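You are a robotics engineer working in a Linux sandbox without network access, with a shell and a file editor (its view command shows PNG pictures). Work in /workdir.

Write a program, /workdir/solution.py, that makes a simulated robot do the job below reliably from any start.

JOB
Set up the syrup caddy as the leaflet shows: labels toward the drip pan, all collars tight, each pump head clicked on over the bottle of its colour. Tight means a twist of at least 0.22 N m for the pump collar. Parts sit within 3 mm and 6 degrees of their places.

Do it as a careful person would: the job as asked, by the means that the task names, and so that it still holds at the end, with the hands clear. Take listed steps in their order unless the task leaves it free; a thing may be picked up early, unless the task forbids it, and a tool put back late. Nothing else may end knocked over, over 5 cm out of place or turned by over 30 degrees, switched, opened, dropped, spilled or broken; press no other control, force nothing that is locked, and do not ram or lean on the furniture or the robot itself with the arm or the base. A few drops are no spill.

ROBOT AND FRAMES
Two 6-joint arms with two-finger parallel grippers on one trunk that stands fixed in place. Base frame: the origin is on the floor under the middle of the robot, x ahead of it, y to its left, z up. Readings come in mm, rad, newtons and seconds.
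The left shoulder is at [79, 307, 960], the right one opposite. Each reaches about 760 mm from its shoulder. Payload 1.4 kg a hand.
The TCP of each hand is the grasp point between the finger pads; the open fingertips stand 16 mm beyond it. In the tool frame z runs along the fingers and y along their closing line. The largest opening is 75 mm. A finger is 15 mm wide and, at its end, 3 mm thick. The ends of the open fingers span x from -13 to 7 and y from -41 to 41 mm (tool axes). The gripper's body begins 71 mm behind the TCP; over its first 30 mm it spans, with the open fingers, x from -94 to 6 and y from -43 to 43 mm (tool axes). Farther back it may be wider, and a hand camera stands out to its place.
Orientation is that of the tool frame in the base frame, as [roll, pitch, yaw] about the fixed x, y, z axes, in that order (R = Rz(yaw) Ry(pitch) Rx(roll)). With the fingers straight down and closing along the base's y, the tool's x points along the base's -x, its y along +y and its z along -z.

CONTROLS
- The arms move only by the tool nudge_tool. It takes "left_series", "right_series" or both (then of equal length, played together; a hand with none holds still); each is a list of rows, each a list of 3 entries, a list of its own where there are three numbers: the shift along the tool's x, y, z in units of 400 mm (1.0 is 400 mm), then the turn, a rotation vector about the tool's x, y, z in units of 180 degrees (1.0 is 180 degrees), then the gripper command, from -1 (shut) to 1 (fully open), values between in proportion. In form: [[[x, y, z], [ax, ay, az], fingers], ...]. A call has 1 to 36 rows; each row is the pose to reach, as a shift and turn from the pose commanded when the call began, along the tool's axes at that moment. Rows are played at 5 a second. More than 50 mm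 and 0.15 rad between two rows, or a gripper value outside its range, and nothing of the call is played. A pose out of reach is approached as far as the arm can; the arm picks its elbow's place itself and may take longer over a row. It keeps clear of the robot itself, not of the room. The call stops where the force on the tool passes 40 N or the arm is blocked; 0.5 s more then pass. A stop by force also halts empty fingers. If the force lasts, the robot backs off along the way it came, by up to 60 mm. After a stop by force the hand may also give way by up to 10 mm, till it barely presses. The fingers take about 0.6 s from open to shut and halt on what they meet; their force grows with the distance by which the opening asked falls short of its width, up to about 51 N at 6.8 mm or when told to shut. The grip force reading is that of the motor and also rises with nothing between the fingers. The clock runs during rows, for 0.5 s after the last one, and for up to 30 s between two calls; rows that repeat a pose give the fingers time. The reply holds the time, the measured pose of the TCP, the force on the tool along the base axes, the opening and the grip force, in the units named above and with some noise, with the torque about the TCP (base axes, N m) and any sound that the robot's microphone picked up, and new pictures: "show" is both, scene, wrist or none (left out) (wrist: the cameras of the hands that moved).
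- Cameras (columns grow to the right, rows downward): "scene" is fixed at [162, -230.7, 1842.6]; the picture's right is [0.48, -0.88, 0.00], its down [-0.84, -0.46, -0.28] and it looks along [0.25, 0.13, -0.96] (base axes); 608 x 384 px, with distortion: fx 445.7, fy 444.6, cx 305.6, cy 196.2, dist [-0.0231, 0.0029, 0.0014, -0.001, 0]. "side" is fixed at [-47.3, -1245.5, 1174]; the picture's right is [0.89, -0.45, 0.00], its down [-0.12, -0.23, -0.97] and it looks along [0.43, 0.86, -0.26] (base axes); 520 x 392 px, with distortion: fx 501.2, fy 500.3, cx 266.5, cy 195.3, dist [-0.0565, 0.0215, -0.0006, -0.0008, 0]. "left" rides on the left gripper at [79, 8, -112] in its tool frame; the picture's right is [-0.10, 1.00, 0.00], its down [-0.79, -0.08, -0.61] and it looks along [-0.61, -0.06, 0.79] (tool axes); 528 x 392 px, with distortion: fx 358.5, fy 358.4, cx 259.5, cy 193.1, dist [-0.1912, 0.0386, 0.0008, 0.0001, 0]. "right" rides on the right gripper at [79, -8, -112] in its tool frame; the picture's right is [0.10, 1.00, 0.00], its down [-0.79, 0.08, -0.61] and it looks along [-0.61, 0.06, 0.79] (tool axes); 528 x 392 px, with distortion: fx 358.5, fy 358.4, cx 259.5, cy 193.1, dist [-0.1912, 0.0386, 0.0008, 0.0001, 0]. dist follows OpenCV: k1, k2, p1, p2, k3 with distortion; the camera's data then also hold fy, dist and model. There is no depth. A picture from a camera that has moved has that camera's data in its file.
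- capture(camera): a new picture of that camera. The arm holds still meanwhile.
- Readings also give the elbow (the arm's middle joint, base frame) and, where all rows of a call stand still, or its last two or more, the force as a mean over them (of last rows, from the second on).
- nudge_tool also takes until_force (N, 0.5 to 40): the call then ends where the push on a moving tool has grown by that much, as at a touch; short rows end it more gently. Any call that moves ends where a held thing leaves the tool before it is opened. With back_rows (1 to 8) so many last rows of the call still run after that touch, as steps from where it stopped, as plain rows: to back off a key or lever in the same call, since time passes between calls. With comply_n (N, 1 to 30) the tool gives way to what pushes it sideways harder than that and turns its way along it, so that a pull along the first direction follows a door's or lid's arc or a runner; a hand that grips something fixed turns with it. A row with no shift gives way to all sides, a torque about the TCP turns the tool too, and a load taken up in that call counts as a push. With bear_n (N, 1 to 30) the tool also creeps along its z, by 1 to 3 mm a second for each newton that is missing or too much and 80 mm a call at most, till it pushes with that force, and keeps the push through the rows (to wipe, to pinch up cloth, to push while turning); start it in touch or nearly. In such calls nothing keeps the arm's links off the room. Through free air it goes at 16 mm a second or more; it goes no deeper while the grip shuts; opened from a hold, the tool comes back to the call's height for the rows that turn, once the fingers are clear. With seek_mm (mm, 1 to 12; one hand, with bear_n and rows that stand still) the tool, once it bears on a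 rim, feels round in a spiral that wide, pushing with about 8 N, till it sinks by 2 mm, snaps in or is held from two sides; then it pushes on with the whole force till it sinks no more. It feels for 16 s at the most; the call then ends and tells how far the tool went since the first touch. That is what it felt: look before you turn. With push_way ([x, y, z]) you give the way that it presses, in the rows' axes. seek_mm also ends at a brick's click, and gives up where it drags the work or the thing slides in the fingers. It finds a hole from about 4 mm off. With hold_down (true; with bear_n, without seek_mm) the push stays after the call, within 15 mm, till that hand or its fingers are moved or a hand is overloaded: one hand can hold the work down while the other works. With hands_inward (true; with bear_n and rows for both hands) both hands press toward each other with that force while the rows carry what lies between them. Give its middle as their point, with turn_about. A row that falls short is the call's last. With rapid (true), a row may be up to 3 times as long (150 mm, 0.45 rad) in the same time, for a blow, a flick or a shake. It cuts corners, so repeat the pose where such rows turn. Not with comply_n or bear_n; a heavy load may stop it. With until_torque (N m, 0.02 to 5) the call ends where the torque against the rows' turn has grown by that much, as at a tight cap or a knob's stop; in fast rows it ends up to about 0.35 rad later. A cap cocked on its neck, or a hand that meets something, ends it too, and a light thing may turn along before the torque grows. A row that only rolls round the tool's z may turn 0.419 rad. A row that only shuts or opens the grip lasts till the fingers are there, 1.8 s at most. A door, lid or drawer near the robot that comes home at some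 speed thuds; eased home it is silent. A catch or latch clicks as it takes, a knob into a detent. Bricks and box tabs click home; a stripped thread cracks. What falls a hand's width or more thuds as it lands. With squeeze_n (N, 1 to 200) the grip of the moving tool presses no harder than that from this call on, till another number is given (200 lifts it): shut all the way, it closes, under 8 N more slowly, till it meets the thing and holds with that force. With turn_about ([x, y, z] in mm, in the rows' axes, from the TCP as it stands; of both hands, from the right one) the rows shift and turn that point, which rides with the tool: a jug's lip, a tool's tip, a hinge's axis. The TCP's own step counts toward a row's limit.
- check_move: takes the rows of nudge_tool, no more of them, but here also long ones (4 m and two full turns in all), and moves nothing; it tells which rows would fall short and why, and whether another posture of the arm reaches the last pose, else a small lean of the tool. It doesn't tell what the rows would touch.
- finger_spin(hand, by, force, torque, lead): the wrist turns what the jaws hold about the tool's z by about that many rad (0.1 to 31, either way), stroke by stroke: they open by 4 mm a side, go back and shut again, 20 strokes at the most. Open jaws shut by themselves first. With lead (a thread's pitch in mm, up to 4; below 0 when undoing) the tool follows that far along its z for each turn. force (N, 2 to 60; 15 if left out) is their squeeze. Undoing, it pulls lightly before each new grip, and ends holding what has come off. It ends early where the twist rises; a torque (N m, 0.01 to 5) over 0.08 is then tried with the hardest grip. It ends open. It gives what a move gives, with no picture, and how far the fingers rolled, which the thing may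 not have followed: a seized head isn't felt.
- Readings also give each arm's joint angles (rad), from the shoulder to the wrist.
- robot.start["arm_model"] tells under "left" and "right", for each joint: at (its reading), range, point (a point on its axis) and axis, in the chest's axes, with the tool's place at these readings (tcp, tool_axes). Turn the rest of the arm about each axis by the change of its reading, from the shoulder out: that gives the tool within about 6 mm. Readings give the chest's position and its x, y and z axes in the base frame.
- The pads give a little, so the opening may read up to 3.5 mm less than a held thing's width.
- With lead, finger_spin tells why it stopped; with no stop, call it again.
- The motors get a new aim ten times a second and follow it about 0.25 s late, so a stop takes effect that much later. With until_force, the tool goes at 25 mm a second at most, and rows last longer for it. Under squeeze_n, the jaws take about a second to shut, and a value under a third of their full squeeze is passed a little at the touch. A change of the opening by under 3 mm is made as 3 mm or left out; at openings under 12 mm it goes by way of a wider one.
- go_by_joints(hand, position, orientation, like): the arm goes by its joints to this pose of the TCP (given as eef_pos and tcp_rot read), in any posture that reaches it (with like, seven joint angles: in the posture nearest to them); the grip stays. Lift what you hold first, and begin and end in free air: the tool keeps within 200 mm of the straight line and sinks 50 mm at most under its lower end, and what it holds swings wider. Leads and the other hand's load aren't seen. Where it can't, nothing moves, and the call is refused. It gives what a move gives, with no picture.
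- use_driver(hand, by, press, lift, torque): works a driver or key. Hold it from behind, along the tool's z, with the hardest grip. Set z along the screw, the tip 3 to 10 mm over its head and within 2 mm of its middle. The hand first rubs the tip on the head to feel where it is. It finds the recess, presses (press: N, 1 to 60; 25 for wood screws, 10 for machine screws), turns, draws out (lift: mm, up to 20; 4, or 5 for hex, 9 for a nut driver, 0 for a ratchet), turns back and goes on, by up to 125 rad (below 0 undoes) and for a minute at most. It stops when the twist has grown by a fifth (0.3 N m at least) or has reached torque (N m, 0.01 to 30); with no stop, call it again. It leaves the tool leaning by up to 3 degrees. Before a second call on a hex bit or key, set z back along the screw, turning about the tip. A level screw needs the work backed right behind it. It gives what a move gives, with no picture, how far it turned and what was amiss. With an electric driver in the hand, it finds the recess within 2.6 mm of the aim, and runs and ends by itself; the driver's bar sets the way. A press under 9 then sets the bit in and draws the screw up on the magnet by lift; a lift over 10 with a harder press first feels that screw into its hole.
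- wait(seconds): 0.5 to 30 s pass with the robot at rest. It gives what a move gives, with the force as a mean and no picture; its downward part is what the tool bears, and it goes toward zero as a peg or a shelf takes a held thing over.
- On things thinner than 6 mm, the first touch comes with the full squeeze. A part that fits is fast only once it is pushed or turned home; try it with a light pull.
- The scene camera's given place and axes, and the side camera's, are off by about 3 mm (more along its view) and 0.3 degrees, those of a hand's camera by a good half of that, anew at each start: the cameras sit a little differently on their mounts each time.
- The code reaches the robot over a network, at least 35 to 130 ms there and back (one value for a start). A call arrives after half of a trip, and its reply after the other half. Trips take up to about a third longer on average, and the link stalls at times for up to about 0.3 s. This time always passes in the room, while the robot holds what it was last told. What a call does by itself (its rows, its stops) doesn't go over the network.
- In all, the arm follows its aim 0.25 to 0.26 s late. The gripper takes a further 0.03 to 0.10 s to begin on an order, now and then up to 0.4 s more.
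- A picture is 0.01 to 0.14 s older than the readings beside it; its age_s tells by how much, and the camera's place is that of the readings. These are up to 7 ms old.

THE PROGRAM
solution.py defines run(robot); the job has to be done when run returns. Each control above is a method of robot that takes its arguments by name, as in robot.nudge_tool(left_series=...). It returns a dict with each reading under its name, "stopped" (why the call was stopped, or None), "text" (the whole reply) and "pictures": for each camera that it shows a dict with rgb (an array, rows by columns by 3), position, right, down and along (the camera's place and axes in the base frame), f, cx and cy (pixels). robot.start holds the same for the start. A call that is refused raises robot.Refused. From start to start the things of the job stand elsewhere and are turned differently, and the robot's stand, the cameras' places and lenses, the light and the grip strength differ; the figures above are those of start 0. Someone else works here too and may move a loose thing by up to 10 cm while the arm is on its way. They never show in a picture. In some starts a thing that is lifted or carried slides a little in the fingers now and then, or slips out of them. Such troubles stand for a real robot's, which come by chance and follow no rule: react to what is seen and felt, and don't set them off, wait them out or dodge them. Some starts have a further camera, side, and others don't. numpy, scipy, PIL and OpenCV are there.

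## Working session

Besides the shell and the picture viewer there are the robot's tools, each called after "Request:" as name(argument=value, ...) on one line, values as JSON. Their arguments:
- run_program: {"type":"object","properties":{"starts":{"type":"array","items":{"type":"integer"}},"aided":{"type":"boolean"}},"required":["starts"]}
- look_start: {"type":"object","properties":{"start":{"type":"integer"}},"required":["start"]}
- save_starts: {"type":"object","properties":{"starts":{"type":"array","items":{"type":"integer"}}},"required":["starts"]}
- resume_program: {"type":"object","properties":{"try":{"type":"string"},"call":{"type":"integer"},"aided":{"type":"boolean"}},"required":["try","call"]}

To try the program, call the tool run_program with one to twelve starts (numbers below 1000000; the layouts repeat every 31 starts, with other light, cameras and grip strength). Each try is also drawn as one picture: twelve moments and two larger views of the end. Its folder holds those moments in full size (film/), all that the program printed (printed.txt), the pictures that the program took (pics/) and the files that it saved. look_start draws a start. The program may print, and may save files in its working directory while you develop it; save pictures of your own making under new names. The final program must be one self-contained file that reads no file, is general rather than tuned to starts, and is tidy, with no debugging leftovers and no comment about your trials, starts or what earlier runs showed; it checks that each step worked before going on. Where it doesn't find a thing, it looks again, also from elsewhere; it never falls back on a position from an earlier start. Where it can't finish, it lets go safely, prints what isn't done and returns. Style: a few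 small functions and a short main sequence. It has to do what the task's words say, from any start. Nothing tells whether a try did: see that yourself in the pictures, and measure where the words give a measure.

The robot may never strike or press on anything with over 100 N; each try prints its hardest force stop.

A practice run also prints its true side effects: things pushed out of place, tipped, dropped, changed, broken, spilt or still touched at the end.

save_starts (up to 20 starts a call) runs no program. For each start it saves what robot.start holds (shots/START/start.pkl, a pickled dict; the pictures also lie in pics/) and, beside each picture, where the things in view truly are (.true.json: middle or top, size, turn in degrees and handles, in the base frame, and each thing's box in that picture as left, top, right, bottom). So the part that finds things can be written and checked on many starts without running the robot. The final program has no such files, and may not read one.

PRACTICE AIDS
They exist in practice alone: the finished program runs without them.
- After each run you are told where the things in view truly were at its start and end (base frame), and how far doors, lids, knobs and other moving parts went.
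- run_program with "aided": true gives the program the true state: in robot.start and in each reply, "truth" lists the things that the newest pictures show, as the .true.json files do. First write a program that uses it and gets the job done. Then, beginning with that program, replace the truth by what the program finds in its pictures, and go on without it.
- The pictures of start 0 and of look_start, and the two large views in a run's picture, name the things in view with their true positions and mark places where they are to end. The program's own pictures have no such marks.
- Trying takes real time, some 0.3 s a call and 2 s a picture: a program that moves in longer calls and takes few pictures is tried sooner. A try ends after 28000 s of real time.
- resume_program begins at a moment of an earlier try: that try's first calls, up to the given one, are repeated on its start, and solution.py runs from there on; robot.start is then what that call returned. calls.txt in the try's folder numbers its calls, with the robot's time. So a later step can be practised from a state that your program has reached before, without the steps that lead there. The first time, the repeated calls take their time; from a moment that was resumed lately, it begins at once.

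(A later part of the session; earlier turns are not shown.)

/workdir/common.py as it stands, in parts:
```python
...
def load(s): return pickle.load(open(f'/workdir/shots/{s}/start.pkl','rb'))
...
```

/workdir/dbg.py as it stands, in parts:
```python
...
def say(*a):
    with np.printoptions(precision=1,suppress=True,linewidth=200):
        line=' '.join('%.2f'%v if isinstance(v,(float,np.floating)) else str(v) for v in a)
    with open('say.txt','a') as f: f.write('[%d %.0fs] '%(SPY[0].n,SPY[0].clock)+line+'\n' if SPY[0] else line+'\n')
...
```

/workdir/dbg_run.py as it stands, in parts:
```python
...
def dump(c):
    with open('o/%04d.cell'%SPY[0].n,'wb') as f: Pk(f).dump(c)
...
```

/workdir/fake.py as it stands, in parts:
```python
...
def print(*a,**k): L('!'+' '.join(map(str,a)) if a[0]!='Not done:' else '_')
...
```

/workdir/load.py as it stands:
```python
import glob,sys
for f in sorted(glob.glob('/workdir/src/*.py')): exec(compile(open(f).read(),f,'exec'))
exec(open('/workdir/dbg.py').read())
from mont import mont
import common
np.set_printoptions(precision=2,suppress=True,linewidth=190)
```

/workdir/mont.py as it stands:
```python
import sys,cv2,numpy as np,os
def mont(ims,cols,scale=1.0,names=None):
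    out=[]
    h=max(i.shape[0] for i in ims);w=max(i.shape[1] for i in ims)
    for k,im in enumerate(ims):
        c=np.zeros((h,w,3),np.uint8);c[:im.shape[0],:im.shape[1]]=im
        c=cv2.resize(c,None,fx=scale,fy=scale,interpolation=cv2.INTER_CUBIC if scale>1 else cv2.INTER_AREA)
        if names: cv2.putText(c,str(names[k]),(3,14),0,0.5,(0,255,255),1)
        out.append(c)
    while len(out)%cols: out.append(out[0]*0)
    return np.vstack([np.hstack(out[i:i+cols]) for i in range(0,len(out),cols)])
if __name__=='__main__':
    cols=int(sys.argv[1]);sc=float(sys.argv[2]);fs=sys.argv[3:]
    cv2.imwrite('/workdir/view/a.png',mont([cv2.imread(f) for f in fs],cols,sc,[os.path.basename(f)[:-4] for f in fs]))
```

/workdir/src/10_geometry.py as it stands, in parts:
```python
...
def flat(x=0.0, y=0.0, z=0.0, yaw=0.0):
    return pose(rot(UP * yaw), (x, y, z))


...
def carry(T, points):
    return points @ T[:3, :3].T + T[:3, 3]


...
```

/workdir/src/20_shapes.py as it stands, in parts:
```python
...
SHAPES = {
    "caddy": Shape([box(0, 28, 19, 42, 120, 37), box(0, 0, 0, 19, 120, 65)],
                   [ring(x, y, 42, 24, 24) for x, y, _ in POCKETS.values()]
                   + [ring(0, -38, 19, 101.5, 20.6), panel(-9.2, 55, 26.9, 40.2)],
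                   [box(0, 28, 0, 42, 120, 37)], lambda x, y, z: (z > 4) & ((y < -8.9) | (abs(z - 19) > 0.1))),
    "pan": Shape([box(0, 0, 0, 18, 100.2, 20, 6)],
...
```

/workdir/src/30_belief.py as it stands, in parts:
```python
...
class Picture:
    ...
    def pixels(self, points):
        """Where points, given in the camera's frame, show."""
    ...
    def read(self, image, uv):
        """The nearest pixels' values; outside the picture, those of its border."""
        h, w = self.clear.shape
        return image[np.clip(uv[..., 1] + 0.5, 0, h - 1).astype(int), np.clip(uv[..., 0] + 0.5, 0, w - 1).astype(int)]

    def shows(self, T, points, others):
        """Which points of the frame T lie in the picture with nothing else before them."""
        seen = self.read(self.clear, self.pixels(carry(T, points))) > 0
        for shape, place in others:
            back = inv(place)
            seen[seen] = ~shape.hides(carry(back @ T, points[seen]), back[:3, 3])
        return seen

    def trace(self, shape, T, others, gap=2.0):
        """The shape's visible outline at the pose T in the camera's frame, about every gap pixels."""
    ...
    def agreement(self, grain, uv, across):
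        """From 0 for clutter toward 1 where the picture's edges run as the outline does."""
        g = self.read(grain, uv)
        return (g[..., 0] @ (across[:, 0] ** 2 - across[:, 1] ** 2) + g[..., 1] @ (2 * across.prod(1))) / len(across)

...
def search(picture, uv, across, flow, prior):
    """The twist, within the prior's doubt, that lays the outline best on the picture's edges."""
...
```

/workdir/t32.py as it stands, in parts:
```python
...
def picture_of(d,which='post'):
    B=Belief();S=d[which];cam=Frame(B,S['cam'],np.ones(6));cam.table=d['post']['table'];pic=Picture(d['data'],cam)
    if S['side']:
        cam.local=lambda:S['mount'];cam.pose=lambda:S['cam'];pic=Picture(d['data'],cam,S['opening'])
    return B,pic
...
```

Request:
run_program(starts=[45,46,47,50,54])

```text
start 45: the program ran to its end; ended at 197 s after 112 calls; force stops 1, the hardest at 40 N; side effects: none; picture: runs/042_start45/film.png
truly, at the start (base frame, mm): syrup caddy middle [588.0, -128.0, 761.0], turned -77.0 degrees; yellow syrup bottle middle [669.0, 61.0, 803.0], turned 91.0 degrees; syrup pump middle [435.0, -331.0, 819.0], turned -91.0 degrees; red syrup bottle middle [495.0, 129.0, 803.0], turned 104.0 degrees; syrup pump middle [495.0, -331.0, 819.0], turned -91.0 degrees; blue syrup bottle middle [395.0, 229.0, 803.0], turned -60.0 degrees; syrup pump middle [555.0, -332.0, 819.0], turned -91.0 degrees; steel drip pan middle [419.0, -70.0, 749.0], turned -91.0 degrees; pump collar middle [364.0, 81.0, 748.0], turned 116.0 degrees; yellow pump head middle [378.0, 322.0, 752.0], turned 103.0 degrees; pump collar middle [550.0, 200.0, 748.0], turned 166.0 degrees; red pump head middle [583.0, 125.0, 752.0], turned -40.0 degrees; pump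 collar middle [348.0, -28.0, 748.0], turned -152.0 degrees; blue pump head middle [481.0, 278.0, 752.0], turned 144.0 degrees; white welcome box right lid wing middle [444.0, 462.0, 741.0], turned to 0.0 degrees (shut 90.0, open 0.0); white welcome box right back ear middle [435.0, 576.0, 741.0], turned to 0.0 degrees (shut 90.0, open 0.0)
truly, at the end (base frame, mm): syrup caddy middle [525.0, -135.0, 761.0], turned -80.0 degrees; yellow syrup bottle middle [669.0, 61.0, 803.0], turned 91.0 degrees; syrup pump middle [435.0, -331.0, 819.0], turned -91.0 degrees; red syrup bottle middle [495.0, 129.0, 803.0], turned 104.0 degrees; syrup pump middle [495.0, -331.0, 819.0], turned -91.0 degrees; blue syrup bottle middle [395.0, 229.0, 803.0], turned -60.0 degrees; syrup pump middle [555.0, -332.0, 819.0], turned -91.0 degrees; steel drip pan middle [487.0, -140.0, 761.0], turned -80.0 degrees; pump collar middle [364.0, 81.0, 748.0], turned 116.0 degrees; yellow pump head middle [378.0, 322.0, 752.0], turned 103.0 degrees; pump collar middle [550.0, 200.0, 748.0], turned 166.0 degrees; red pump head middle [583.0, 125.0, 752.0], turned -40.0 degrees; pump collar middle [348.0, -28.0, 748.0], turned -152.0 degrees; blue pump head middle [481.0, 278.0, 752.0], turned 144.0 degrees; white welcome box right lid wing middle [444.0, 462.0, 741.0], turned to 0.0 degrees (shut 90.0, open 0.0); white welcome box right back ear middle [435.0, 576.0, 741.0], turned to 0.0 degrees (shut 90.0, open 0.0)
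truly, parts that move: white welcome box right lid wing turns from 90 (shut) to 0 (open) degrees: 0 at the start, 0 to 0 on the way, 0 at the end; white welcome box right back ear turns from 90 (shut) to 0 (open) degrees: 0 at the start, 0 to 0 on the way, 0 at the end; white welcome box lid flap turns from 90 (shut) to 0 (open) degrees: 0 at the start, 0 to 0 on the way, 0 at the end
Trouble in the step 'lay the drip pan in': stopped in row 7 (right hand): the force on the tool passed its limit at 40 N (the readings are from after the stop); the commanded pose is now the measured one

start 46: the program ran to its end; ended at 319 s after 186 calls; force stops 1, the hardest at 40 N; side effects: none; picture: runs/042_start46/film.png
truly, at the start (base frame, mm): syrup caddy middle [596.0, -144.0, 761.0], turned -77.0 degrees; yellow syrup bottle middle [669.0, 32.0, 803.0], turned 90.0 degrees; syrup pump middle [440.0, -383.0, 819.0], turned -84.0 degrees; red syrup bottle middle [513.0, 190.0, 803.0], turned 0.0 degrees; syrup pump middle [500.0, -376.0, 819.0], turned -84.0 degrees; blue syrup bottle middle [562.0, 79.0, 803.0], turned -180.0 degrees; syrup pump middle [560.0, -370.0, 819.0], turned -84.0 degrees; steel drip pan middle [401.0, -168.0, 749.0], turned 78.0 degrees; pump collar middle [425.0, 311.0, 748.0], turned 97.0 degrees; yellow pump head middle [454.0, -16.0, 752.0], turned -48.0 degrees; pump collar middle [550.0, 274.0, 748.0], turned -180.0 degrees; red pump head middle [402.0, 159.0, 752.0], turned -6.0 degrees; pump collar middle [467.0, 251.0, 748.0], turned 8.0 degrees; blue pump head middle [593.0, 188.0, 752.0], turned 166.0 degrees; white welcome box right lid wing middle [444.0, 462.0, 741.0], turned to 0.0 degrees (shut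 90.0, open 0.0); white welcome box right back ear middle [435.0, 576.0, 741.0], turned to 0.0 degrees (shut 90.0, open 0.0)
truly, at the end (base frame, mm): syrup caddy middle [557.0, -151.0, 761.0], turned -78.0 degrees; yellow syrup bottle middle [669.0, 32.0, 803.0], turned 90.0 degrees; syrup pump middle [440.0, -383.0, 819.0], turned -84.0 degrees; red syrup bottle middle [513.0, 190.0, 803.0], turned 0.0 degrees; syrup pump middle [500.0, -376.0, 819.0], turned -84.0 degrees; blue syrup bottle middle [562.0, 79.0, 803.0], turned -180.0 degrees; syrup pump middle [560.0, -370.0, 819.0], turned -84.0 degrees; steel drip pan middle [520.0, -158.0, 761.0], turned 102.0 degrees; pump collar middle [425.0, 311.0, 748.0], turned 97.0 degrees; yellow pump head middle [454.0, -16.0, 752.0], turned -48.0 degrees; pump collar middle [550.0, 274.0, 748.0], turned -180.0 degrees; red pump head middle [402.0, 159.0, 752.0], turned -6.0 degrees; pump collar middle [467.0, 251.0, 748.0], turned 8.0 degrees; blue pump head middle [593.0, 188.0, 752.0], turned 166.0 degrees; white welcome box right lid wing middle [444.0, 462.0, 741.0], turned to 0.0 degrees (shut 90.0, open 0.0); white welcome box right back ear middle [435.0, 576.0, 741.0], turned to 0.0 degrees (shut 90.0, open 0.0)
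truly, parts that move: white welcome box right lid wing turns from 90 (shut) to 0 (open) degrees: 0 at the start, 0 to 0 on the way, 0 at the end; white welcome box right back ear turns from 90 (shut) to 0 (open) degrees: 0 at the start, 0 to 0 on the way, 0 at the end; white welcome box lid flap turns from 90 (shut) to 0 (open) degrees: 0 at the start, 0 to 0 on the way, 0 at the end
Trouble in the step 'lay the drip pan in': the pan does not go into its recess
Trouble in the step 'lay the drip pan in': stopped in row 3 (right hand): the force on the tool passed its limit at 40 N (the readings are from after the stop); the commanded pose is now the measured one

start 47: the program ran to its end; ended at 220 s after 117 calls; force stops 0; side effects: none; picture: runs/042_start47/film.png
truly, at the start (base frame, mm): syrup caddy middle [547.0, -265.0, 761.0], turned -83.0 degrees; yellow syrup bottle middle [569.0, -43.0, 803.0], turned -104.0 degrees; syrup pump middle [468.0, -467.0, 819.0], turned -91.0 degrees; red syrup bottle middle [495.0, 157.0, 803.0], turned 89.0 degrees; syrup pump middle [528.0, -468.0, 819.0], turned -91.0 degrees; blue syrup bottle middle [492.0, -50.0, 803.0], turned 38.0 degrees; syrup pump middle [588.0, -470.0, 819.0], turned -91.0 degrees; steel drip pan middle [382.0, -158.0, 749.0], turned -71.0 degrees; pump collar middle [339.0, 221.0, 748.0], turned -31.0 degrees; yellow pump head middle [608.0, 58.0, 752.0], turned -3.0 degrees; pump collar middle [398.0, 7.0, 748.0], turned 110.0 degrees; red pump head middle [344.0, 99.0, 752.0], turned -94.0 degrees; pump collar middle [415.0, 199.0, 748.0], turned 157.0 degrees; blue pump head middle [455.0, 34.0, 752.0], turned -178.0 degrees; white welcome box right back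 ear middle [385.0, 476.0, 741.0], turned to 0.0 degrees (shut 90.0, open 0.0); white welcome box right lid wing middle [394.0, 362.0, 741.0], turned to 0.0 degrees (shut 90.0, open 0.0)
truly, at the end (base frame, mm): syrup caddy middle [546.0, -265.0, 761.0], turned -83.0 degrees; yellow syrup bottle middle [569.0, -43.0, 803.0], turned -104.0 degrees; syrup pump middle [468.0, -467.0, 819.0], turned -91.0 degrees; red syrup bottle middle [495.0, 157.0, 803.0], turned 89.0 degrees; syrup pump middle [528.0, -468.0, 819.0], turned -91.0 degrees; blue syrup bottle middle [492.0, -50.0, 803.0], turned 38.0 degrees; syrup pump middle [588.0, -470.0, 819.0], turned -91.0 degrees; steel drip pan middle [508.0, -268.0, 761.0], turned 97.0 degrees; pump collar middle [339.0, 221.0, 748.0], turned -31.0 degrees; yellow pump head middle [608.0, 58.0, 752.0], turned -3.0 degrees; pump collar middle [398.0, 7.0, 748.0], turned 110.0 degrees; red pump head middle [344.0, 99.0, 752.0], turned -94.0 degrees; pump collar middle [415.0, 199.0, 748.0], turned 157.0 degrees; blue pump head middle [455.0, 34.0, 752.0], turned -178.0 degrees; white welcome box right back ear middle [385.0, 476.0, 741.0], turned to 0.0 degrees (shut 90.0, open 0.0); white welcome box right side middle [385.0, 592.0, 741.0], turned to 0.0 degrees (shut 90.0, open 0.0)
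truly, parts that move: white welcome box right back ear turns from 90 (shut) to 0 (open) degrees: 0 at the start, 0 to 0 on the way, 0 at the end; white welcome box right lid wing turns from 90 (shut) to 0 (open) degrees: 0 at the start, 0 to 0 on the way, 0 at the end; white welcome box right side turns from 90 (shut) to 0 (open) degrees: 0 at the start, 0 to 0 on the way, 0 at the end; white welcome box lid flap turns from 90 (shut) to 0 (open) degrees: 0 at the start, 0 to 0 on the way, 0 at the end
Trouble in the step 'lay the drip pan in': the pan does not go into its recess

start 50: the program ran to its end; ended at 160 s after 90 calls; force stops 0; side effects: none; picture: runs/042_start50/film.png
truly, at the start (base frame, mm): syrup caddy middle [543.0, -116.0, 761.0], turned -95.0 degrees; yellow syrup bottle middle [502.0, 118.0, 803.0], turned -151.0 degrees; syrup pump middle [447.0, -359.0, 819.0], turned -84.0 degrees; red syrup bottle middle [597.0, 80.0, 803.0], turned 174.0 degrees; syrup pump middle [507.0, -354.0, 819.0], turned -84.0 degrees; blue syrup bottle middle [390.0, 131.0, 803.0], turned -36.0 degrees; syrup pump middle [566.0, -348.0, 819.0], turned -84.0 degrees; steel drip pan middle [413.0, -81.0, 749.0], turned -90.0 degrees; pump collar middle [364.0, 230.0, 748.0], turned -162.0 degrees; yellow pump head middle [481.0, 209.0, 752.0], turned 91.0 degrees; pump collar middle [315.0, -2.0, 748.0], turned -47.0 degrees; red pump head middle [339.0, -167.0, 752.0], turned -5.0 degrees; pump collar middle [615.0, 181.0, 748.0], turned 155.0 degrees; blue pump head middle [570.0, 292.0, 752.0], turned -172.0 degrees; white welcome box right lid wing middle [394.0, 462.0, 741.0], turned to 0.0 degrees (shut 90.0, open 0.0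); white welcome box right back ear middle [385.0, 576.0, 741.0], turned to 0.0 degrees (shut 90.0, open 0.0)
truly, at the end (base frame, mm): syrup caddy middle [542.0, -115.0, 761.0], turned -95.0 degrees; yellow syrup bottle middle [502.0, 118.0, 803.0], turned -151.0 degrees; syrup pump middle [447.0, -359.0, 819.0], turned -84.0 degrees; red syrup bottle middle [597.0, 80.0, 803.0], turned 174.0 degrees; syrup pump middle [507.0, -354.0, 819.0], turned -84.0 degrees; blue syrup bottle middle [390.0, 131.0, 803.0], turned -36.0 degrees; syrup pump middle [566.0, -348.0, 819.0], turned -84.0 degrees; steel drip pan middle [505.0, -113.0, 761.0], turned -95.0 degrees; pump collar middle [364.0, 230.0, 748.0], turned -162.0 degrees; yellow pump head middle [481.0, 209.0, 752.0], turned 91.0 degrees; pump collar middle [315.0, -2.0, 748.0], turned -47.0 degrees; red pump head middle [339.0, -167.0, 752.0], turned -5.0 degrees; pump collar middle [615.0, 181.0, 748.0], turned 155.0 degrees; blue pump head middle [570.0, 292.0, 752.0], turned -172.0 degrees; white welcome box right lid wing middle [394.0, 462.0, 741.0], turned to 0.0 degrees (shut 90.0, open 0.0); white welcome box right back ear middle [385.0, 576.0, 741.0], turned to 0.0 degrees (shut 90.0, open 0.0)
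truly, parts that move: white welcome box right lid wing turns from 90 (shut) to 0 (open) degrees: 0 at the start, 0 to 0 on the way, 0 at the end; white welcome box right back ear turns from 90 (shut) to 0 (open) degrees: 0 at the start, 0 to 0 on the way, 0 at the end; white welcome box lid flap turns from 90 (shut) to 0 (open) degrees: 0 at the start, 0 to 0 on the way, 0 at the end
Trouble in the step 'lay the drip pan in': the pan does not lie in its recess

start 54: the program ran to its end; ended at 257 s after 151 calls; force stops 0; side effects: none; picture: runs/042_start54/film.png
truly, at the start (base frame, mm): syrup caddy middle [549.0, -180.0, 761.0], turned -102.0 degrees; yellow syrup bottle middle [504.0, 22.0, 803.0], turned -57.0 degrees; syrup pump middle [372.0, -421.0, 819.0], turned -74.0 degrees; red syrup bottle middle [561.0, 189.0, 803.0], turned -50.0 degrees; syrup pump middle [430.0, -404.0, 819.0], turned -74.0 degrees; blue syrup bottle middle [454.0, 207.0, 803.0], turned -8.0 degrees; syrup pump middle [488.0, -388.0, 819.0], turned -74.0 degrees; steel drip pan middle [398.0, -183.0, 749.0], turned -92.0 degrees; pump collar middle [311.0, 64.0, 748.0], turned 121.0 degrees; yellow pump head middle [371.0, 301.0, 752.0], turned -168.0 degrees; pump collar middle [328.0, -16.0, 748.0], turned -52.0 degrees; red pump head middle [424.0, 54.0, 752.0], turned -44.0 degrees; pump collar middle [328.0, -123.0, 748.0], turned -38.0 degrees; blue pump head middle [343.0, 203.0, 752.0], turned -82.0 degrees; pump rack middle [430.0, -404.0, 796.0], turned 16.0 degrees; white welcome box lid flap middle [495.0, 309.0, 741.0], turned to 0.0 degrees (shut 90.0, open 0.0)
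truly, at the end (base frame, mm): syrup caddy middle [549.0, -179.0, 761.0], turned -102.0 degrees; yellow syrup bottle middle [504.0, 22.0, 803.0], turned -57.0 degrees; syrup pump middle [372.0, -421.0, 819.0], turned -74.0 degrees; red syrup bottle middle [561.0, 189.0, 803.0], turned -50.0 degrees; syrup pump middle [430.0, -404.0, 819.0], turned -74.0 degrees; blue syrup bottle middle [454.0, 207.0, 803.0], turned -8.0 degrees; syrup pump middle [488.0, -388.0, 819.0], turned -74.0 degrees; steel drip pan middle [512.0, -171.0, 761.0], turned -102.0 degrees; pump collar middle [311.0, 64.0, 748.0], turned 121.0 degrees; yellow pump head middle [371.0, 301.0, 752.0], turned -168.0 degrees; pump collar middle [328.0, -16.0, 748.0], turned -52.0 degrees; red pump head middle [424.0, 54.0, 752.0], turned -44.0 degrees; pump collar middle [328.0, -123.0, 748.0], turned -38.0 degrees; blue pump head middle [343.0, 203.0, 752.0], turned -82.0 degrees; white welcome box right back ear middle [385.0, 526.0, 741.0], turned to 0.0 degrees (shut 90.0, open 0.0); pump rack middle [430.0, -404.0, 796.0], turned 16.0 degrees
truly, parts that move: white welcome box lid flap turns from 90 (shut) to 0 (open) degrees: 0 at the start, 0 to 0 on the way, 0 at the end; white welcome box right back ear turns from 90 (shut) to 0 (open) degrees: 0 at the start, 0 to 0 on the way, 0 at the end; white welcome box right lid wing turns from 90 (shut) to 0 (open) degrees: 0 at the start, 0 to 0 on the way, 0 at the end
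Trouble in the step 'lay the drip pan in': the pan does not show where it was
Trouble in the step 'lay the drip pan in': the pan does not sit right
Trouble in the step 'lay the drip pan in': the pan does not lie in its recess
Trouble in the step 'lay the drip pan in': the pan does not lie in its recess
```

```bash
cd /workdir; for s in 45 46 54; do echo "--- $s"; grep -E "INJECT|VIEW|XX|pick pan|drag |fitted|reached|!!" runs/042_start$s/say.txt | cut -c1-170; done; grep -B12 -A3 "XX stopped" runs/042_start45/say.txt | cut -c1-170;  grep -B8 -A3 "XX stopped" runs/042_start46/say.txt | cut -c1-170
```

```text
--- 45
[12 29s] pick pan right tilt 15 cost 5.48 to [ 380. -174.  740.]
[19 44s]   reached miss [ 0.2  0.2 -1. ]
[29 58s] drag [-75.   0.]
[35 70s]   reached miss [ 1.   0.2 -0.5]
[49 92s] pick pan right tilt 15 cost 3.09 to [ 502. -133.  752.]
[57 106s]   reached miss [1.1 0.8 0.2]
[59 110s] INJECT 22
[71 127s] !! nudge_tool ('stopped in row 7 (right hand): the force on the tool passed its limit at 40 N (the readings are from after the stop); the commanded pose is now 
[72 128s] XX stopped in row 7 (right hand): the force on the tool passed its limit at 40 N (the readings are from after the stop); the commanded pose is now the measured 
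[84 148s] pick pan right tilt 15 cost 3.11 to [ 503. -133.  752.]
[89 160s]   reached miss [ 0.4  0.3 -1.1]
[103 183s]   fitted [ 1.8 -0.9 -0.  -0.3  0.  -0. ] tip[ 503.8 -131.6  762.1] lag[ -4.8  -3.1 -11.7] F[-1.7, 1.0, 3.2] M[-0.04, 0.02, 0.07] w39.5
[110 192s] VIEW [-1.2 -0.6  0.   1.1 -0.2 -0.4] pan q=0.75
--- 46
[12 30s] drag [-45.   0.]
[19 41s]   reached miss [-0.3 -1.4  0.4]
[32 60s] pick pan right tilt 15 cost 3.11 to [ 524. -155.  752.]
[38 73s]   reached miss [-0.2 -0.6  0. ]
[40 76s] INJECT -22
[95 166s] XX the pan does not go into its recess
[107 186s] pick pan right tilt 15 cost 3.12 to [ 523. -156.  752.]
[114 198s]   reached miss [-0.3  0.1 -0.3]
[144 248s] !! nudge_tool ('stopped in row 3 (right hand): the force on the tool passed its limit at 40 N (the readings are from after the stop); the commanded pose is now
[145 249s] XX stopped in row 3 (right hand): the force on the tool passed its limit at 40 N (the readings are from after the stop); the commanded pose is now the measured
[157 269s] pick pan right tilt 15 cost 3.12 to [ 523. -156.  752.]
[163 281s]   reached miss [-0.  -0.6  0.2]
[177 306s]   fitted [ 1.2 -1.2 -0.7  0.  -0.   0.1] tip[ 524.1 -153.6  762.4] lag[ -0.5  -3.8 -12.4] F[-0.9, 0.1, 3.4] M[0.02, -0.07, -0.02] w39.7
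[184 315s] VIEW [-1.2  1.  -0.4 -1.7  0.3 -0. ] pan q=0.84
--- 54
[14 35s] pick pan right tilt 15 cost 2.80 to [ 513. -169.  752.]
[19 45s] XX the pan does not show where it was
[23 54s] pick pan right tilt 20 cost 2.85 to [ 514. -168.  752.]
[30 68s]   reached miss [0.1 0.3 0.5]
[32 72s] INJECT 22
[62 122s]   fitted [-1.8  0.3 -1.5  0.4  0.4 -0.1] tip[ 510.1 -190.8  761.1] lag[  1.   -4.3 -10.7] F[-3.9, 1.0, 3.2] M[-0.01, -0.2, -0.02] w43.0
[66 126s] XX the pan does not sit right
[66 126s] pick pan right tilt 20 cost 3.34 to [ 515. -168.  752.]
[72 134s]   reached miss [-0.2 -0.6 -1.2]
[86 157s]   fitted [-2.1 -1.2 -2.3 -0.1  0.5  0.1] tip[ 515.4 -169.   759.7] lag[-0.3 -4.  -9.9] F[-5.0, -0.3, 2.9] M[0.06, -0.04, 0.02] w39.5
[93 166s] VIEW [ 5.1  3.  -1.  -0.1 -0.8  0.5] pan q=0.66
[93 166s] XX the pan does not lie in its recess
[93 166s] pick pan right tilt 19 cost 4.75 to [ 515. -168.  752.]
[99 177s]   reached miss [ 1.2 -0.3  1. ]
[115 202s]   fitted [-0.6  0.5  0.2 -0.   0.2 -0.2] tip[ 514.6 -168.8  762.2] lag[ -2.1  -3.3 -12.6] F[-3.1, -0.4, 3.0] M[-0.07, 0.04, 0.08] w39.5
[122 211s] VIEW [23.8  1.7  0.6  1.  -1.3  0.3] pan q=0.62
[122 211s] XX the pan does not lie in its recess
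[122 211s] pick pan right tilt 19 cost 3.68 to [ 515. -168.  752.]
[129 223s]   reached miss [-0.3  0.1  0.9]
[142 244s]   fitted [ 0.5  0.  -0.5 -0.1 -0.   0.2] tip[ 515.4 -167.6  762.9] lag[ -4.9  -3.7 -11.1] F[-0.3, 1.1, 2.7] M[-0.17, 0.0, -0.13] w39.5
[149 253s] VIEW [ 0.1 -0.4  0.2  0.6 -0.  -0.2] pan q=0.73
[49 92s] pick pan right tilt 15 cost 3.09 to [ 502. -133.  752.]
[52 100s]   look pan q=0.85 | caddy 0.67
[54 102s]   look pan q=0.79 | caddy 0.67
[57 106s]   reached miss [1.1 0.8 0.2]
[59 110s] INJECT 22
[59 110s]   picked w 39.50
[62 114s]   look pan q=0.72 | caddy 0.75 rel [ 0.5 -0.7 15.2 -7.7 -0.1 -0.2]
[67 120s]   lined [ 0.9 -2.9 14.3 -8.  -0.2  0.1]
[68 122s]    f [-0.  0. -2.] [ 0.1 -0.4  6.5 -7.5  0.   0.1] tip[ 506.3 -154.8  770.5] lag[ -2.3  -4.8 -13.2] F[0.4, 0.8, 5.4] M[0.0, 0.14, 0.08] w39.5
[69 124s]    f [ 0.4 -2.  -2. ] [-3.  -1.6  6.2 -7.6  0.1 -0.3] tip[ 507.9 -157.7  770.2] lag[ -2.2 -15.7 -13.2] F[0.1, 2.5, 5.7] M[-0.01, 0.11, 0.07] w39.5
[70 125s]    f [-0.4  2.  -2. ] [10.6 -1.4  6.5 -7.9 -0.5  0.8] tip[ 505.7 -144.3  770.3] lag[ -5.9   5.5 -12.3] F[-1.4, -0.2, 3.8] M[-0.07, 0.06, 0.06] w39.5
[71 127s] !! nudge_tool ('stopped in row 7 (right hand): the force on the tool passed its limit at 40 N (the readings are from after the stop); the commanded pose is now 
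[72 128s] XX stopped in row 7 (right hand): the force on the tool passed its limit at 40 N (the readings are from after the stop); the commanded pose is now the measured 
[76 135s]   look pan q=0.66 | caddy 0.61
[78 138s]    f [-0.  -0.  -1.5]  tip[ 380.7 -194.6  752.1] lag[-2.2 -0.1 -7.7] F[-2.9, 0.7, 5.1] M[-0.05, -0.16, 0.06] w39.5
[82 142s]   look pan q=0.79 | caddy 0.69
[132 231s]    h [-1.7  0.2  3.1 -0.   0.5  0.1]
[133 233s]    h [-0.8 -0.9  3.2 -0.1  0.2  0.1]
[136 236s]   look pan q=0.72 | caddy 0.74 rel [-0.9 -4.8 19.  -7.9 -0.1 -0.1]
[140 242s]   lined [-0.9 -3.6 12.9 -7.9 -0.  -0.1]
[141 243s]    f [-0. -0. -2.] [-0.4 -2.3  7.9 -7.7  0.2  0. ] tip[ 524.5 -152.9  763.2] lag[ -2.5   0.5 -14.6] F[-3.0, -1.8, 4.5] M[0.15, 0.0, -0.01] w39.7
[142 245s]    f [ 0.4 -2.  -2. ] [-9.1 -3.7  7.5 -7.8  0.5 -0.5] tip[ 527.7 -161.1  762.8] lag[ -2.7  -8.8 -14.5] F[-0.4, 0.9, 3.3] M[0.16, 0.13, -0.01] w39.7
[143 247s]    f [-0.4  2.  -2. ] [ 7.1 -4.9  8.1 -8.2 -0.8  0.2] tip[ 525.4 -145.   763.4] lag[ -1.8  13.1 -10.6] F[-1.6, -2.5, 2.7] M[0.05, 0.01, -0.01] w39.7
[144 248s] !! nudge_tool ('stopped in row 3 (right hand): the force on the tool passed its limit at 40 N (the readings are from after the stop); the commanded pose is now
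[145 249s] XX stopped in row 3 (right hand): the force on the tool passed its limit at 40 N (the readings are from after the stop); the commanded pose is now the measured
[149 256s]   look pan q=0.70 | caddy 0.57
[151 259s]    f [-0.  -0.  -1.5]  tip[ 419.9 -244.6  748.4] lag[-3.  -1.1 -5.1] F[-0.4, -0.7, 1.7] M[0.05, -0.06, -0.03] w41.0
[155 264s]   look pan q=0.87 | caddy 0.62
```

```bash
cd /workdir && grep "find pan" runs/042_start46/say.txt runs/042_start45/say.txt runs/042_start54/say.txt runs/042_start47/say.txt| cut -c1-150; R=runs/042_start54/o; python3 mont.py 3 0.5 $R/0066.jpg $R/0090.jpg $R/0093.jpg $R/0119.jpg $R/0122.jpg $R/0149.jpg
```

```text
runs/042_start46/say.txt:[32 60s]   find pan None [(1.25, 401, -169), (0.79, 391, -224)] was [ 402.9 -166.5] None
runs/042_start46/say.txt:[107 186s]   find pan None [(1.12, 434, -238), (1.07, 436, -235)] was [ 425.7 -242.2] 0.69
runs/042_start46/say.txt:[157 269s]   find pan None [(1.1, 426, -237), (1.1, 426, -238)] was [ 419.  -246.1] 0.87
runs/042_start45/say.txt:[49 92s]   find pan None [(1.37, 377, -178), (1.35, 377, -174)] was [ 378.9 -175.1] None
runs/042_start45/say.txt:[84 148s]   find pan None [(1.37, 379, -194), (1.23, 379, -177)] was [ 380.5 -173.3] 0.79
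runs/042_start54/say.txt:[14 35s]   find pan None [(1.53, 399, -181), (0.99, 398, -243)] was [ 399.8 -181.6] 0.63
runs/042_start54/say.txt:[22 54s]   find pan None [(1.55, 431, -89), (1.53, 431, -89)] was None None
runs/042_start54/say.txt:[23 54s]   find pan None [(1.52, 431, -86), (1.52, 432, -86)] was [432.6 -89.8] 0.75
runs/042_start47/say.txt:[14 34s]   find pan None [(1.26, 386, -161), (1.17, 380, -142)] was [ 386.8 -161.4] None
runs/042_start47/say.txt:[86 164s]   find pan None [(0.95, 390, -219), (0.51, 432, -142)] was [ 378.  -239.4] 0.86
```

View /workdir/view/a.png

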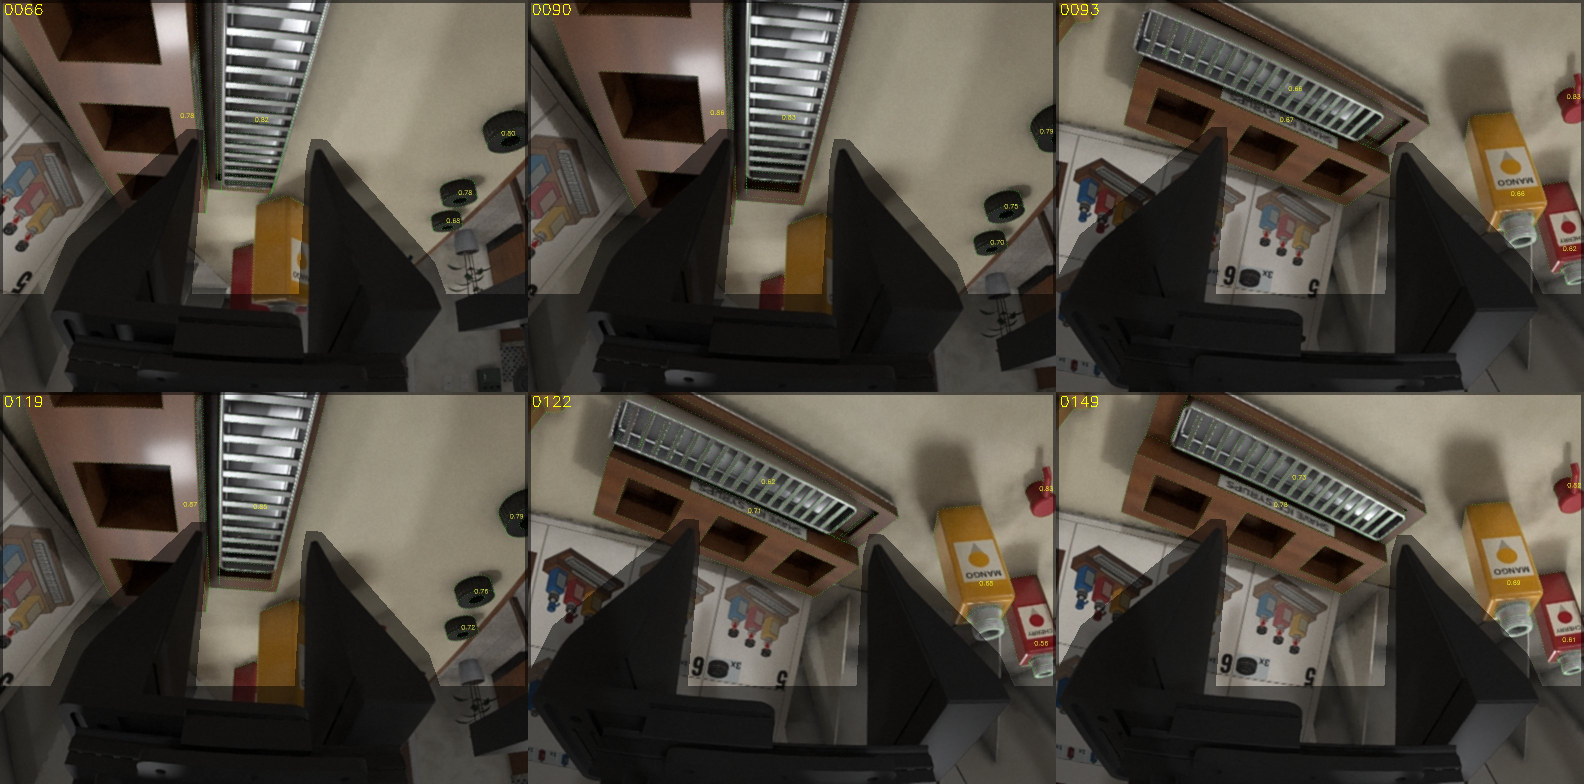

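```bash
cd /workdir && sed -n 1,112p src/40_find.py
```

```text
# ---------------------------------------------------------------- finding parts by colour and silhouette

def band(v, low, high, soft):
    return np.clip(np.minimum(v - low, high - v) / soft + 0.5, 0, 1)


def ratios(picture):
    """For each pixel the logarithms of red over green, of blue over green, and of green."""
    r, g, b = np.log(blur(picture.data["rgb"].astype(np.float32), 0.6) + 8).transpose(2, 0, 1)
    return np.dstack([r - g, b - g, g])


def balance(picture, things):
    """Takes the bare table, where enough of it shows, as the camera's white card."""
    grid = np.array([[x, y, TABLE] for x in range(345, 590, 8) for y in range(-320, 130, 8)], float)
    back = inv(picture.camera.pose())
    grid = grid[picture.shows(back, grid, around(picture, None, things))]
    if len(grid) > 120:
        v = picture.read(ratios(picture), picture.pixels(carry(back, grid)))
        picture.camera.table = np.median(v[v[:, 2] >= np.median(v[:, 2])], 0)


def paints(picture):
    """For each colour or material, how much each pixel looks like it."""
    red, blue, light = (ratios(picture) - picture.camera.table).astype(np.float32).transpose(2, 0, 1)
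    hue, deep = np.arctan2(blue, red) / DEG, np.hypot(red, blue)
    grey = band(deep, -1, 0.26, 0.1) * np.maximum(band(blue - red, 0.075, 9, 0.06), band(light, -9, -0.75, 0.3))
    return {"red": band(hue, -12, 38, 10) * band(deep, 0.17, 9, 0.15),
            "blue": band(hue, 108, 160, 10) * band(deep, 0.25, 9, 0.12),
            "yellow": band(hue, -88, -46, 10) * band(deep, 0.27, 9, 0.25),
            "caddy": band(hue, -45, 20, 10) * band(deep, 0.1, 0.6, 0.08) * band(light, -9, -0.2, 0.2),
            "rack": band(hue, -72, -38, 10) * band(deep, 0.16, 0.55, 0.1),
            "collar": grey * band(light, -9, -0.1, 0.3),
            "pan": grey * band(blur(light, 2), -9, 0.1, 0.2),
            "pump": grey * band(light, -0.6, 9, 0.3),
            "table": band(deep, -1, 0.1, 0.08) * band(light, -0.85, 9, 0.3)}


YAWS = {"caddy": range(0, 180, 6), "rack": range(0, 180, 6), "pan": range(0, 180, 6), "bottle": range(0, 90, 15),
        "lying bottle": range(0, 180, 8), "lying pump": range(0, 360, 6), "collar": (0,), "upturned collar": (0,)}


def disc(radius):
    return cv2.getStructuringElement(cv2.MORPH_ELLIPSE, (int(radius) * 2 + 1,) * 2)


def silhouette(size, polygons):
    mask = np.zeros(size, np.uint8)
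    for points in polygons:
        cv2.fillConvexPoly(mask, cv2.convexHull(np.clip(points * 16, -1e5, 1e5).astype(np.int32)), 1, shift=4)
    return mask


def evidence(picture, group, others):
    """How much each pixel looks like a group of things and like their surroundings, where nothing else shows."""
    hulls = [carry(T, hull) for shape, T in others for hull in shape.hulls]
    polygons = [picture.pixels(hull) for hull in hulls if hull[:, 2].min() > 10]
    free = picture.clear > cv2.dilate(silhouette(picture.clear.shape, polygons), np.ones((3, 3)))
    paint, table = np.max([picture.paints[t.colour or t.kind] for t in group], 0), picture.paints["table"]
    return np.where(free[..., None], np.dstack([paint, (1 - paint + table) / 2]), [0.3, 0.7]).astype(np.float32)


def match(picture, shown, shape, poses, half, cell):
    """Slides the shape's silhouettes at some poses over the table, by up to half (x, y); gives the best match."""
    eye, middle = picture.camera.pose()[:3, 3], carry(poses[0], shape.middle)
    pad = int((shape.radius + 1.5 * shape.middle[2] + 15) / cell)
    nx, ny = (int(h / cell) + pad for h in half)
    shifts = np.stack(np.meshgrid(np.arange(-nx, nx + 1), np.arange(-ny, ny + 1), [0]), -1)[:, :, 0] * cell
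    plan = sample(shown, picture.pixels(carry(inv(picture.camera.pose()), middle + shifts)))
    plan[..., 0] = cv2.morphologyEx(plan[..., 0], cv2.MORPH_CLOSE, disc(8 / cell))
    scores = []
    for T in poses:
        rays = [carry(T, hull) - eye for hull in shape.hulls]
        shadows = [eye + ray * (middle[2] - eye[2]) / np.minimum(ray[:, 2:], -1) - middle for ray in rays]
        polygons = [shadow[:, :2] / cell + pad for shadow in shadows]
        body = silhouette((2 * pad + 1,) * 2, polygons)
        halo = cv2.dilate(body, disc(9 / cell)) - body
        if shape in (SHAPES["bottle"], SHAPES["lying bottle"]):
            body &= 1 - silhouette(body.shape, polygons[1:])
        scores.append(sum(cv2.matchTemplate(plan[..., k].copy(), (m / max(m.sum(), 1)).astype(np.float32), cv2.TM_CCORR)
                          for k, m in enumerate((body, halo))) - 1)
    k, i, j = np.unravel_index(np.argmax(scores), np.shape(scores))
    return scores[k][i, j], shifted(poses[k], shifts[pad + i, pad + j])


def shows_neck(picture, T):
    """How much the neck's place of a bottle that lies at the pose T looks like white plastic."""
    neck = np.array([[x, y, 22.6] for x in (50, 54, 58) for y in (-7, 0, 7)])
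    return picture.read(picture.paints["pump"], picture.pixels(carry(inv(picture.camera.pose()) @ T, neck))).mean()


def find(picture, form, group, others, low, high):
    """Likely places (score up to 2, form, pose) of a thing and its load on the table between two corners."""
    shown, shape, back = evidence(picture, group, others), SHAPES[form], inv(picture.camera.pose())

    def turned(place):
        return [flat(*place, TABLE, yaw * DEG) for yaw in YAWS.get(form, range(0, 360, 15))]

    tile = min(20 * (picture.camera.pose()[2, 3] - TABLE) / shape.middle[2], 200)
    xs, ys = (np.linspace(a, b, int((b - a) / tile) * 2 + 3) for a, b in zip(low, high))
    half, rough, found = (xs[1] - xs[0], ys[1] - ys[0]), [], []
    for x in xs[1::2]:
        for y in ys[1::2]:
            corners = np.array([[x + i * half[0], y + j * half[1], TABLE] for i in (-1, 0, 1) for j in (-1, 0, 1)])
            if picture.shows(back, corners + UP * shape.middle[2], ()).any():
                rough.append(match(picture, shown, shape, turned((x, y)), half, 4))
    for score, T in sorted(rough, key=lambda v: -v[0])[:4]:
        score, T = match(picture, shown, shape, turned(T[:2, 3]), (15, 15), 3 if shape.radius > 100 else 1.5)
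        for T in (T, T @ quarter(2))[:1 + (form in ("caddy", "lying bottle", "collar on edge"))]:
            fitted = fit(picture, shape, back @ T, np.diag(spread(2.5, 0.2, 0.002, 0.07) ** 2), others)
            if fitted and score > 0.25:
                T = T @ twist(fitted.twist)
```

```bash
cd /workdir && cat > t93.py <<'E'
"""collect pictures with both ends of the pan in view -> pans.pkl"""
exec(open('/workdir/t32.py').read().split("class C")[0])
out=[]
for run in sorted(glob.glob('runs/02[1-4]_*')+glob.glob('runs/03[4-8]_*')+glob.glob('runs/04[12]_*')):
    import re
    try: txt=open(run+'/say.txt').read()
    except OSError: continue
    inj=re.search(r'\[(\d+) \d+s\] INJECT',txt);views=[int(v) for v in re.findall(r'\[(\d+) \d+s\] VIEW',txt)]
    for f in sorted(glob.glob(run+'/o/*.pkl'))[:45]:
        n=int(f[-8:-4]);d=pickle.load(open(f,'rb'));S=d['post']
        if inj and n>int(inj[1]) and n not in views: continue
        P={k:(T,h,a) for k,c,T,h,a,*_ in S['things']}
        if not S['side'] or 'pan' not in P or 'caddy' not in P or P['pan'][1] or (P['pan'][2] or 0)<.5: continue
        if any(k=='bottle' and T[2,3]>745 for k,c,T,*_ in S['things']): break
        B,pic=picture_of(d);back=inv(S['cam']);pan=P['pan'][0];others=[(SHAPES[k],back@T) for k,c,T,*_ in S['things'] if k!='pan']
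        ends=[pic.shows(back@pan,np.array([[x,y,18.] for y in (-18,0,18)]),others).mean() for x in (-108,108)]
        if min(ends)>.6 or n in views: out.append((f,'view' if n in views else 'caddy' if pan[2,3]>746 else 'table'))
pickle.dump(out,open('pans.pkl','wb'));import collections;print(collections.Counter(k for _,k in out))
E
OMP_NUM_THREADS=1 python3 t93.py
cat > t94.py <<'E'
exec(open('/workdir/t32.py').read().split("class C")[0])
def steel(pic,which):
    P=pic.paints
    return [P['pan'],np.maximum(P['pan'],P['pump']),1-np.max([P['caddy'],P['table']],0)][which]
def ends(pic,T,others,img):
    tot=0
    for s in (-1,1):
        for xs,sign in (((90,93,96,99),1),((104,107,110),-1)):
            pts=np.array([[s*x,y,18.] for x in xs for y in range(-14,15,4)]);seen=pic.shows(T,pts,others)
            tot+=sign*(np.where(seen,pic.read(img,pic.pixels(carry(T,pts))),.4).mean())/2
    return tot
res={}
for f,kind in pickle.load(open('pans.pkl','rb')):
    d=pickle.load(open(f,'rb'));S=d['post'];B,pic=picture_of(d);back=inv(S['cam'])
    pan=[T for k,c,T,*_ in S['things'] if k=='pan'][0];others=[(SHAPES[k],back@T) for k,c,T,*_ in S['things'] if k!='pan']
    ag=np.array([pic.agreement(pic.grain,*pic.trace(SHAPES['pan'],back@pan@flat(11*k),others,1)[:2]) for k in range(-4,5)])
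    cs=[np.array([ends(pic,back@pan@flat(11*k),others,steel(pic,w)) for k in range(-4,5)]) for w in range(3)]
    res[f]=kind,ag,cs
    if kind=='view': print(f[5:],np.round((ag-ag[4])*100).astype(int),np.round(cs[1]*100).astype(int))
pickle.dump(res,open('pans_res.pkl','wb'))
for kind in ('table','caddy'):
    for name,get in [('edge',lambda a,c:a)]+[('c%d'%w,lambda a,c,w=w:c[w]) for w in range(3)]:
        m=np.sort([get(a,c)[4]-np.delete(get(a,c),4).max() for k,a,c in res.values() if k==kind]);print(kind,name,len(m),m[:8],np.median(m).round(2))
E
OMP_NUM_THREADS=1 python3 t94.py
```

```text
Counter({'caddy': 88, 'table': 16, 'view': 16})
041_start45/o/0091.pkl [-10  -5  -1   2   0  -5  -8 -12 -16] [ 1 -1 19 65  5 15  5  0  0]
041_start47/o/0059.pkl [-17 -13  -8  -5   0   3   0  -4  -8] [-5 -6 -1 -3  8 58 15 -3  2]
041_start52/o/0078.pkl [ 1  4  3  1  0  2  1 -1 -3] [ -2  79 -19  17   5  -5 -11  -4   1]
041_start52/o/0106.pkl [-11  -8  -5  -3   0   0  -1  -3  -5] [-5  0  4  0 94 -9 -7 -1  4]
041_start57/o/0099.pkl [-14 -10  -7  -3   0   5  10   4  -1] [  0   0   4  -5   1   8 100  -2  -1]
041_start57/o/0128.pkl [-15 -11  -8  -4   0  -3  -7 -10 -13] [-2  0  2 22 77  9  4  0  0]
041_start60/o/0113.pkl [-18 -13  -8  -5   0   3   7   3   0] [ 0  0  4 -5  0 10 96  0  1]
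041_start60/o/0138.pkl [-17 -12  -7  -3   0  -2  -6  -9 -13] [ 0  0  2 12 96 -8  1  3  1]
042_start45/o/0110.pkl [-19 -15  -9  -5   0  -3  -8 -12 -15] [  0   7  22 -28  96   2   1   3   1]
042_start46/o/0184.pkl [-17 -13  -8  -5   0  -2  -7 -11 -15] [  0   8  21 -22  90   2   0  -2  -1]
042_start47/o/0115.pkl [-19 -14  -9  -4   0  -5 -10 -13 -15] [  0   2   0   9  79 -13  21   4  -4]
042_start50/o/0061.pkl [ 5  8  6  3  0 -1 -2 -5 -7] [ -4  74 -11 -10  14  -6  -8   0   5]
042_start50/o/0088.pkl [-12 -10  -7  -3   0  -3  -5  -7  -9] [ -4  -5   4  -8  87 -11   2   3   6]
042_start54/o/0093.pkl [-5 -2  2  1  0  0 -1 -1 -2] [-4 10 69 -8 17 -5 -6  2  1]
042_start54/o/0122.pkl [-3  0  4  3  0  2  2  1  1] [-4  5 64  7 14 -7 -1  3  3]
042_start54/o/0149.pkl [-15 -12  -8  -5   0  -2  -1  -1  -2] [ -4  -4   5  -6  92 -11   1   6   4]
table edge 16 [-0.01  0.01  0.01  0.01  0.01  0.01  0.02  0.02] 0.02
table c0 16 [-0.05 -0.    0.14  0.2   0.23  0.3   0.43  0.47] 0.49
table c1 16 [-0.07 -0.04  0.3   0.3   0.31  0.35  0.43  0.47] 0.52
table c2 16 [-0.    0.02  0.08  0.14  0.3   0.39  0.4   0.41] 0.42
caddy edge 88 [-0.03 -0.03 -0.02 -0.   -0.   -0.    0.    0.  ] 0.02
caddy c0 88 [-0.37 -0.15 -0.01  0.03  0.08  0.09  0.15  0.21] 0.79
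caddy c1 88 [-0.37 -0.15 -0.01  0.03  0.08  0.09  0.15  0.21] 0.78
caddy c2 88 [-0.35 -0.27 -0.15 -0.06  0.16  0.18  0.24  0.27] 0.56
```

```bash
cd /workdir && cat > t95.py <<'E'
exec(open('/workdir/t32.py').read().split("class C")[0])
res=pickle.load(open('pans_res.pkl','rb'));fs=[]
for f,(k,a,c) in res.items():
    m=c[0][4]-np.delete(c[0],4).max()
    if k!='view' and m<.25:
        S=pickle.load(open(f,'rb'))['post'];pan=[T for k_,c_,T,*_ in S['things'] if k_=='pan'][0];v=(inv(pan)@S['cam'])[:3,3]
        print(f[5:],k,'eye',v.round(),np.round(c[0]*100).astype(int),np.round((a-a[4])*100).astype(int));fs.append(f[:-3]+'jpg')
import subprocess;subprocess.run(['python3','mont.py','4','0.37',*fs[:12]])
E
python3 t95.py
```

```text
021_start76/o/0138.pkl caddy eye [408.  71. 127.] [-32   5   2 -10  36  37 -10  25  22] [-16 -11  -6  -2   0  -3  -1  -2  -1]
021_start84/o/0061.pkl caddy eye [285.  50. 153.] [  0   0   0   6  54  45   7 -11   5] [-14 -11  -5  -2   0  -2  -5  -9 -12]
021_start91/o/0012.pkl table eye [-170.  164.  245.] [-27 -14  11  10  37  22  -3  -6  -3] [-16 -12  -8  -4   0  -1  -3  -4  -5]
022_start106/o/0041.pkl caddy eye [-98. 162. 231.] [-4 -4 -5 -3 48 38 -8  5  0] [-11  -9  -6  -3   0  -1  -3  -4  -5]
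022_start112/o/0085.pkl caddy eye [398. -34. 181.] [  0   0   0  29  32  18   2  19 -12] [-17 -11  -6  -2   0   1   2   2   0]
022_start112/o/0087.pkl caddy eye [390. -38. 152.] [-2 -2 -1 34 19  4 27  9  0] [-14  -9  -5  -2   0   2   3   2   2]
022_start123/o/0041.pkl caddy eye [ -78. -172.  236.] [ -1   0  24  28  53 -38  32   5   0] [-17 -12  -8  -3   0  -4  -8 -13 -17]
022_start123/o/0057.pkl caddy eye [ -69. -169.  253.] [ 0 -1 20 31 54  5 -2  4  5] [-16 -12  -8  -4   0  -4 -10 -14 -18]
022_start93/o/0005.pkl table eye [413. -36. 189.] [ 0  0  6 31 54 14 -7  8  0] [-17 -12  -6  -3   0  -2  -3  -2  -4]
024_start132/o/0087.pkl caddy eye [680. 315. 182.] [-4 -6 -3 -3  8 45 14 20 16] [-3 -2 -2 -2  0 -1 -1 -2 -2]
036_start44/o/0041.pkl caddy eye [-102.  161.  232.] [-5 -5 -2 -3 46 31  0  0  1] [-11  -8  -5  -3   0  -1  -1  -1  -2]
038_start238/o/0075.pkl table eye [-301.  -16.  258.] [-15 -30  -5   9  14  14  10   2 -16] [ -5  -3   0   1   0   0  -2  -7 -11]
041_start60/o/0012.pkl table eye [-168.  163.  244.] [-23 -15  16   6  39  19   4  -9  -5] [-16 -11  -7  -2   0  -1  -4  -5  -7]
042_start47/o/0007.pkl table eye [433.  29. 244.] [-3  0 -2  0 44 49  4  3  4] [-10  -7  -4  -1   0  -3  -7  -9 -12]
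```

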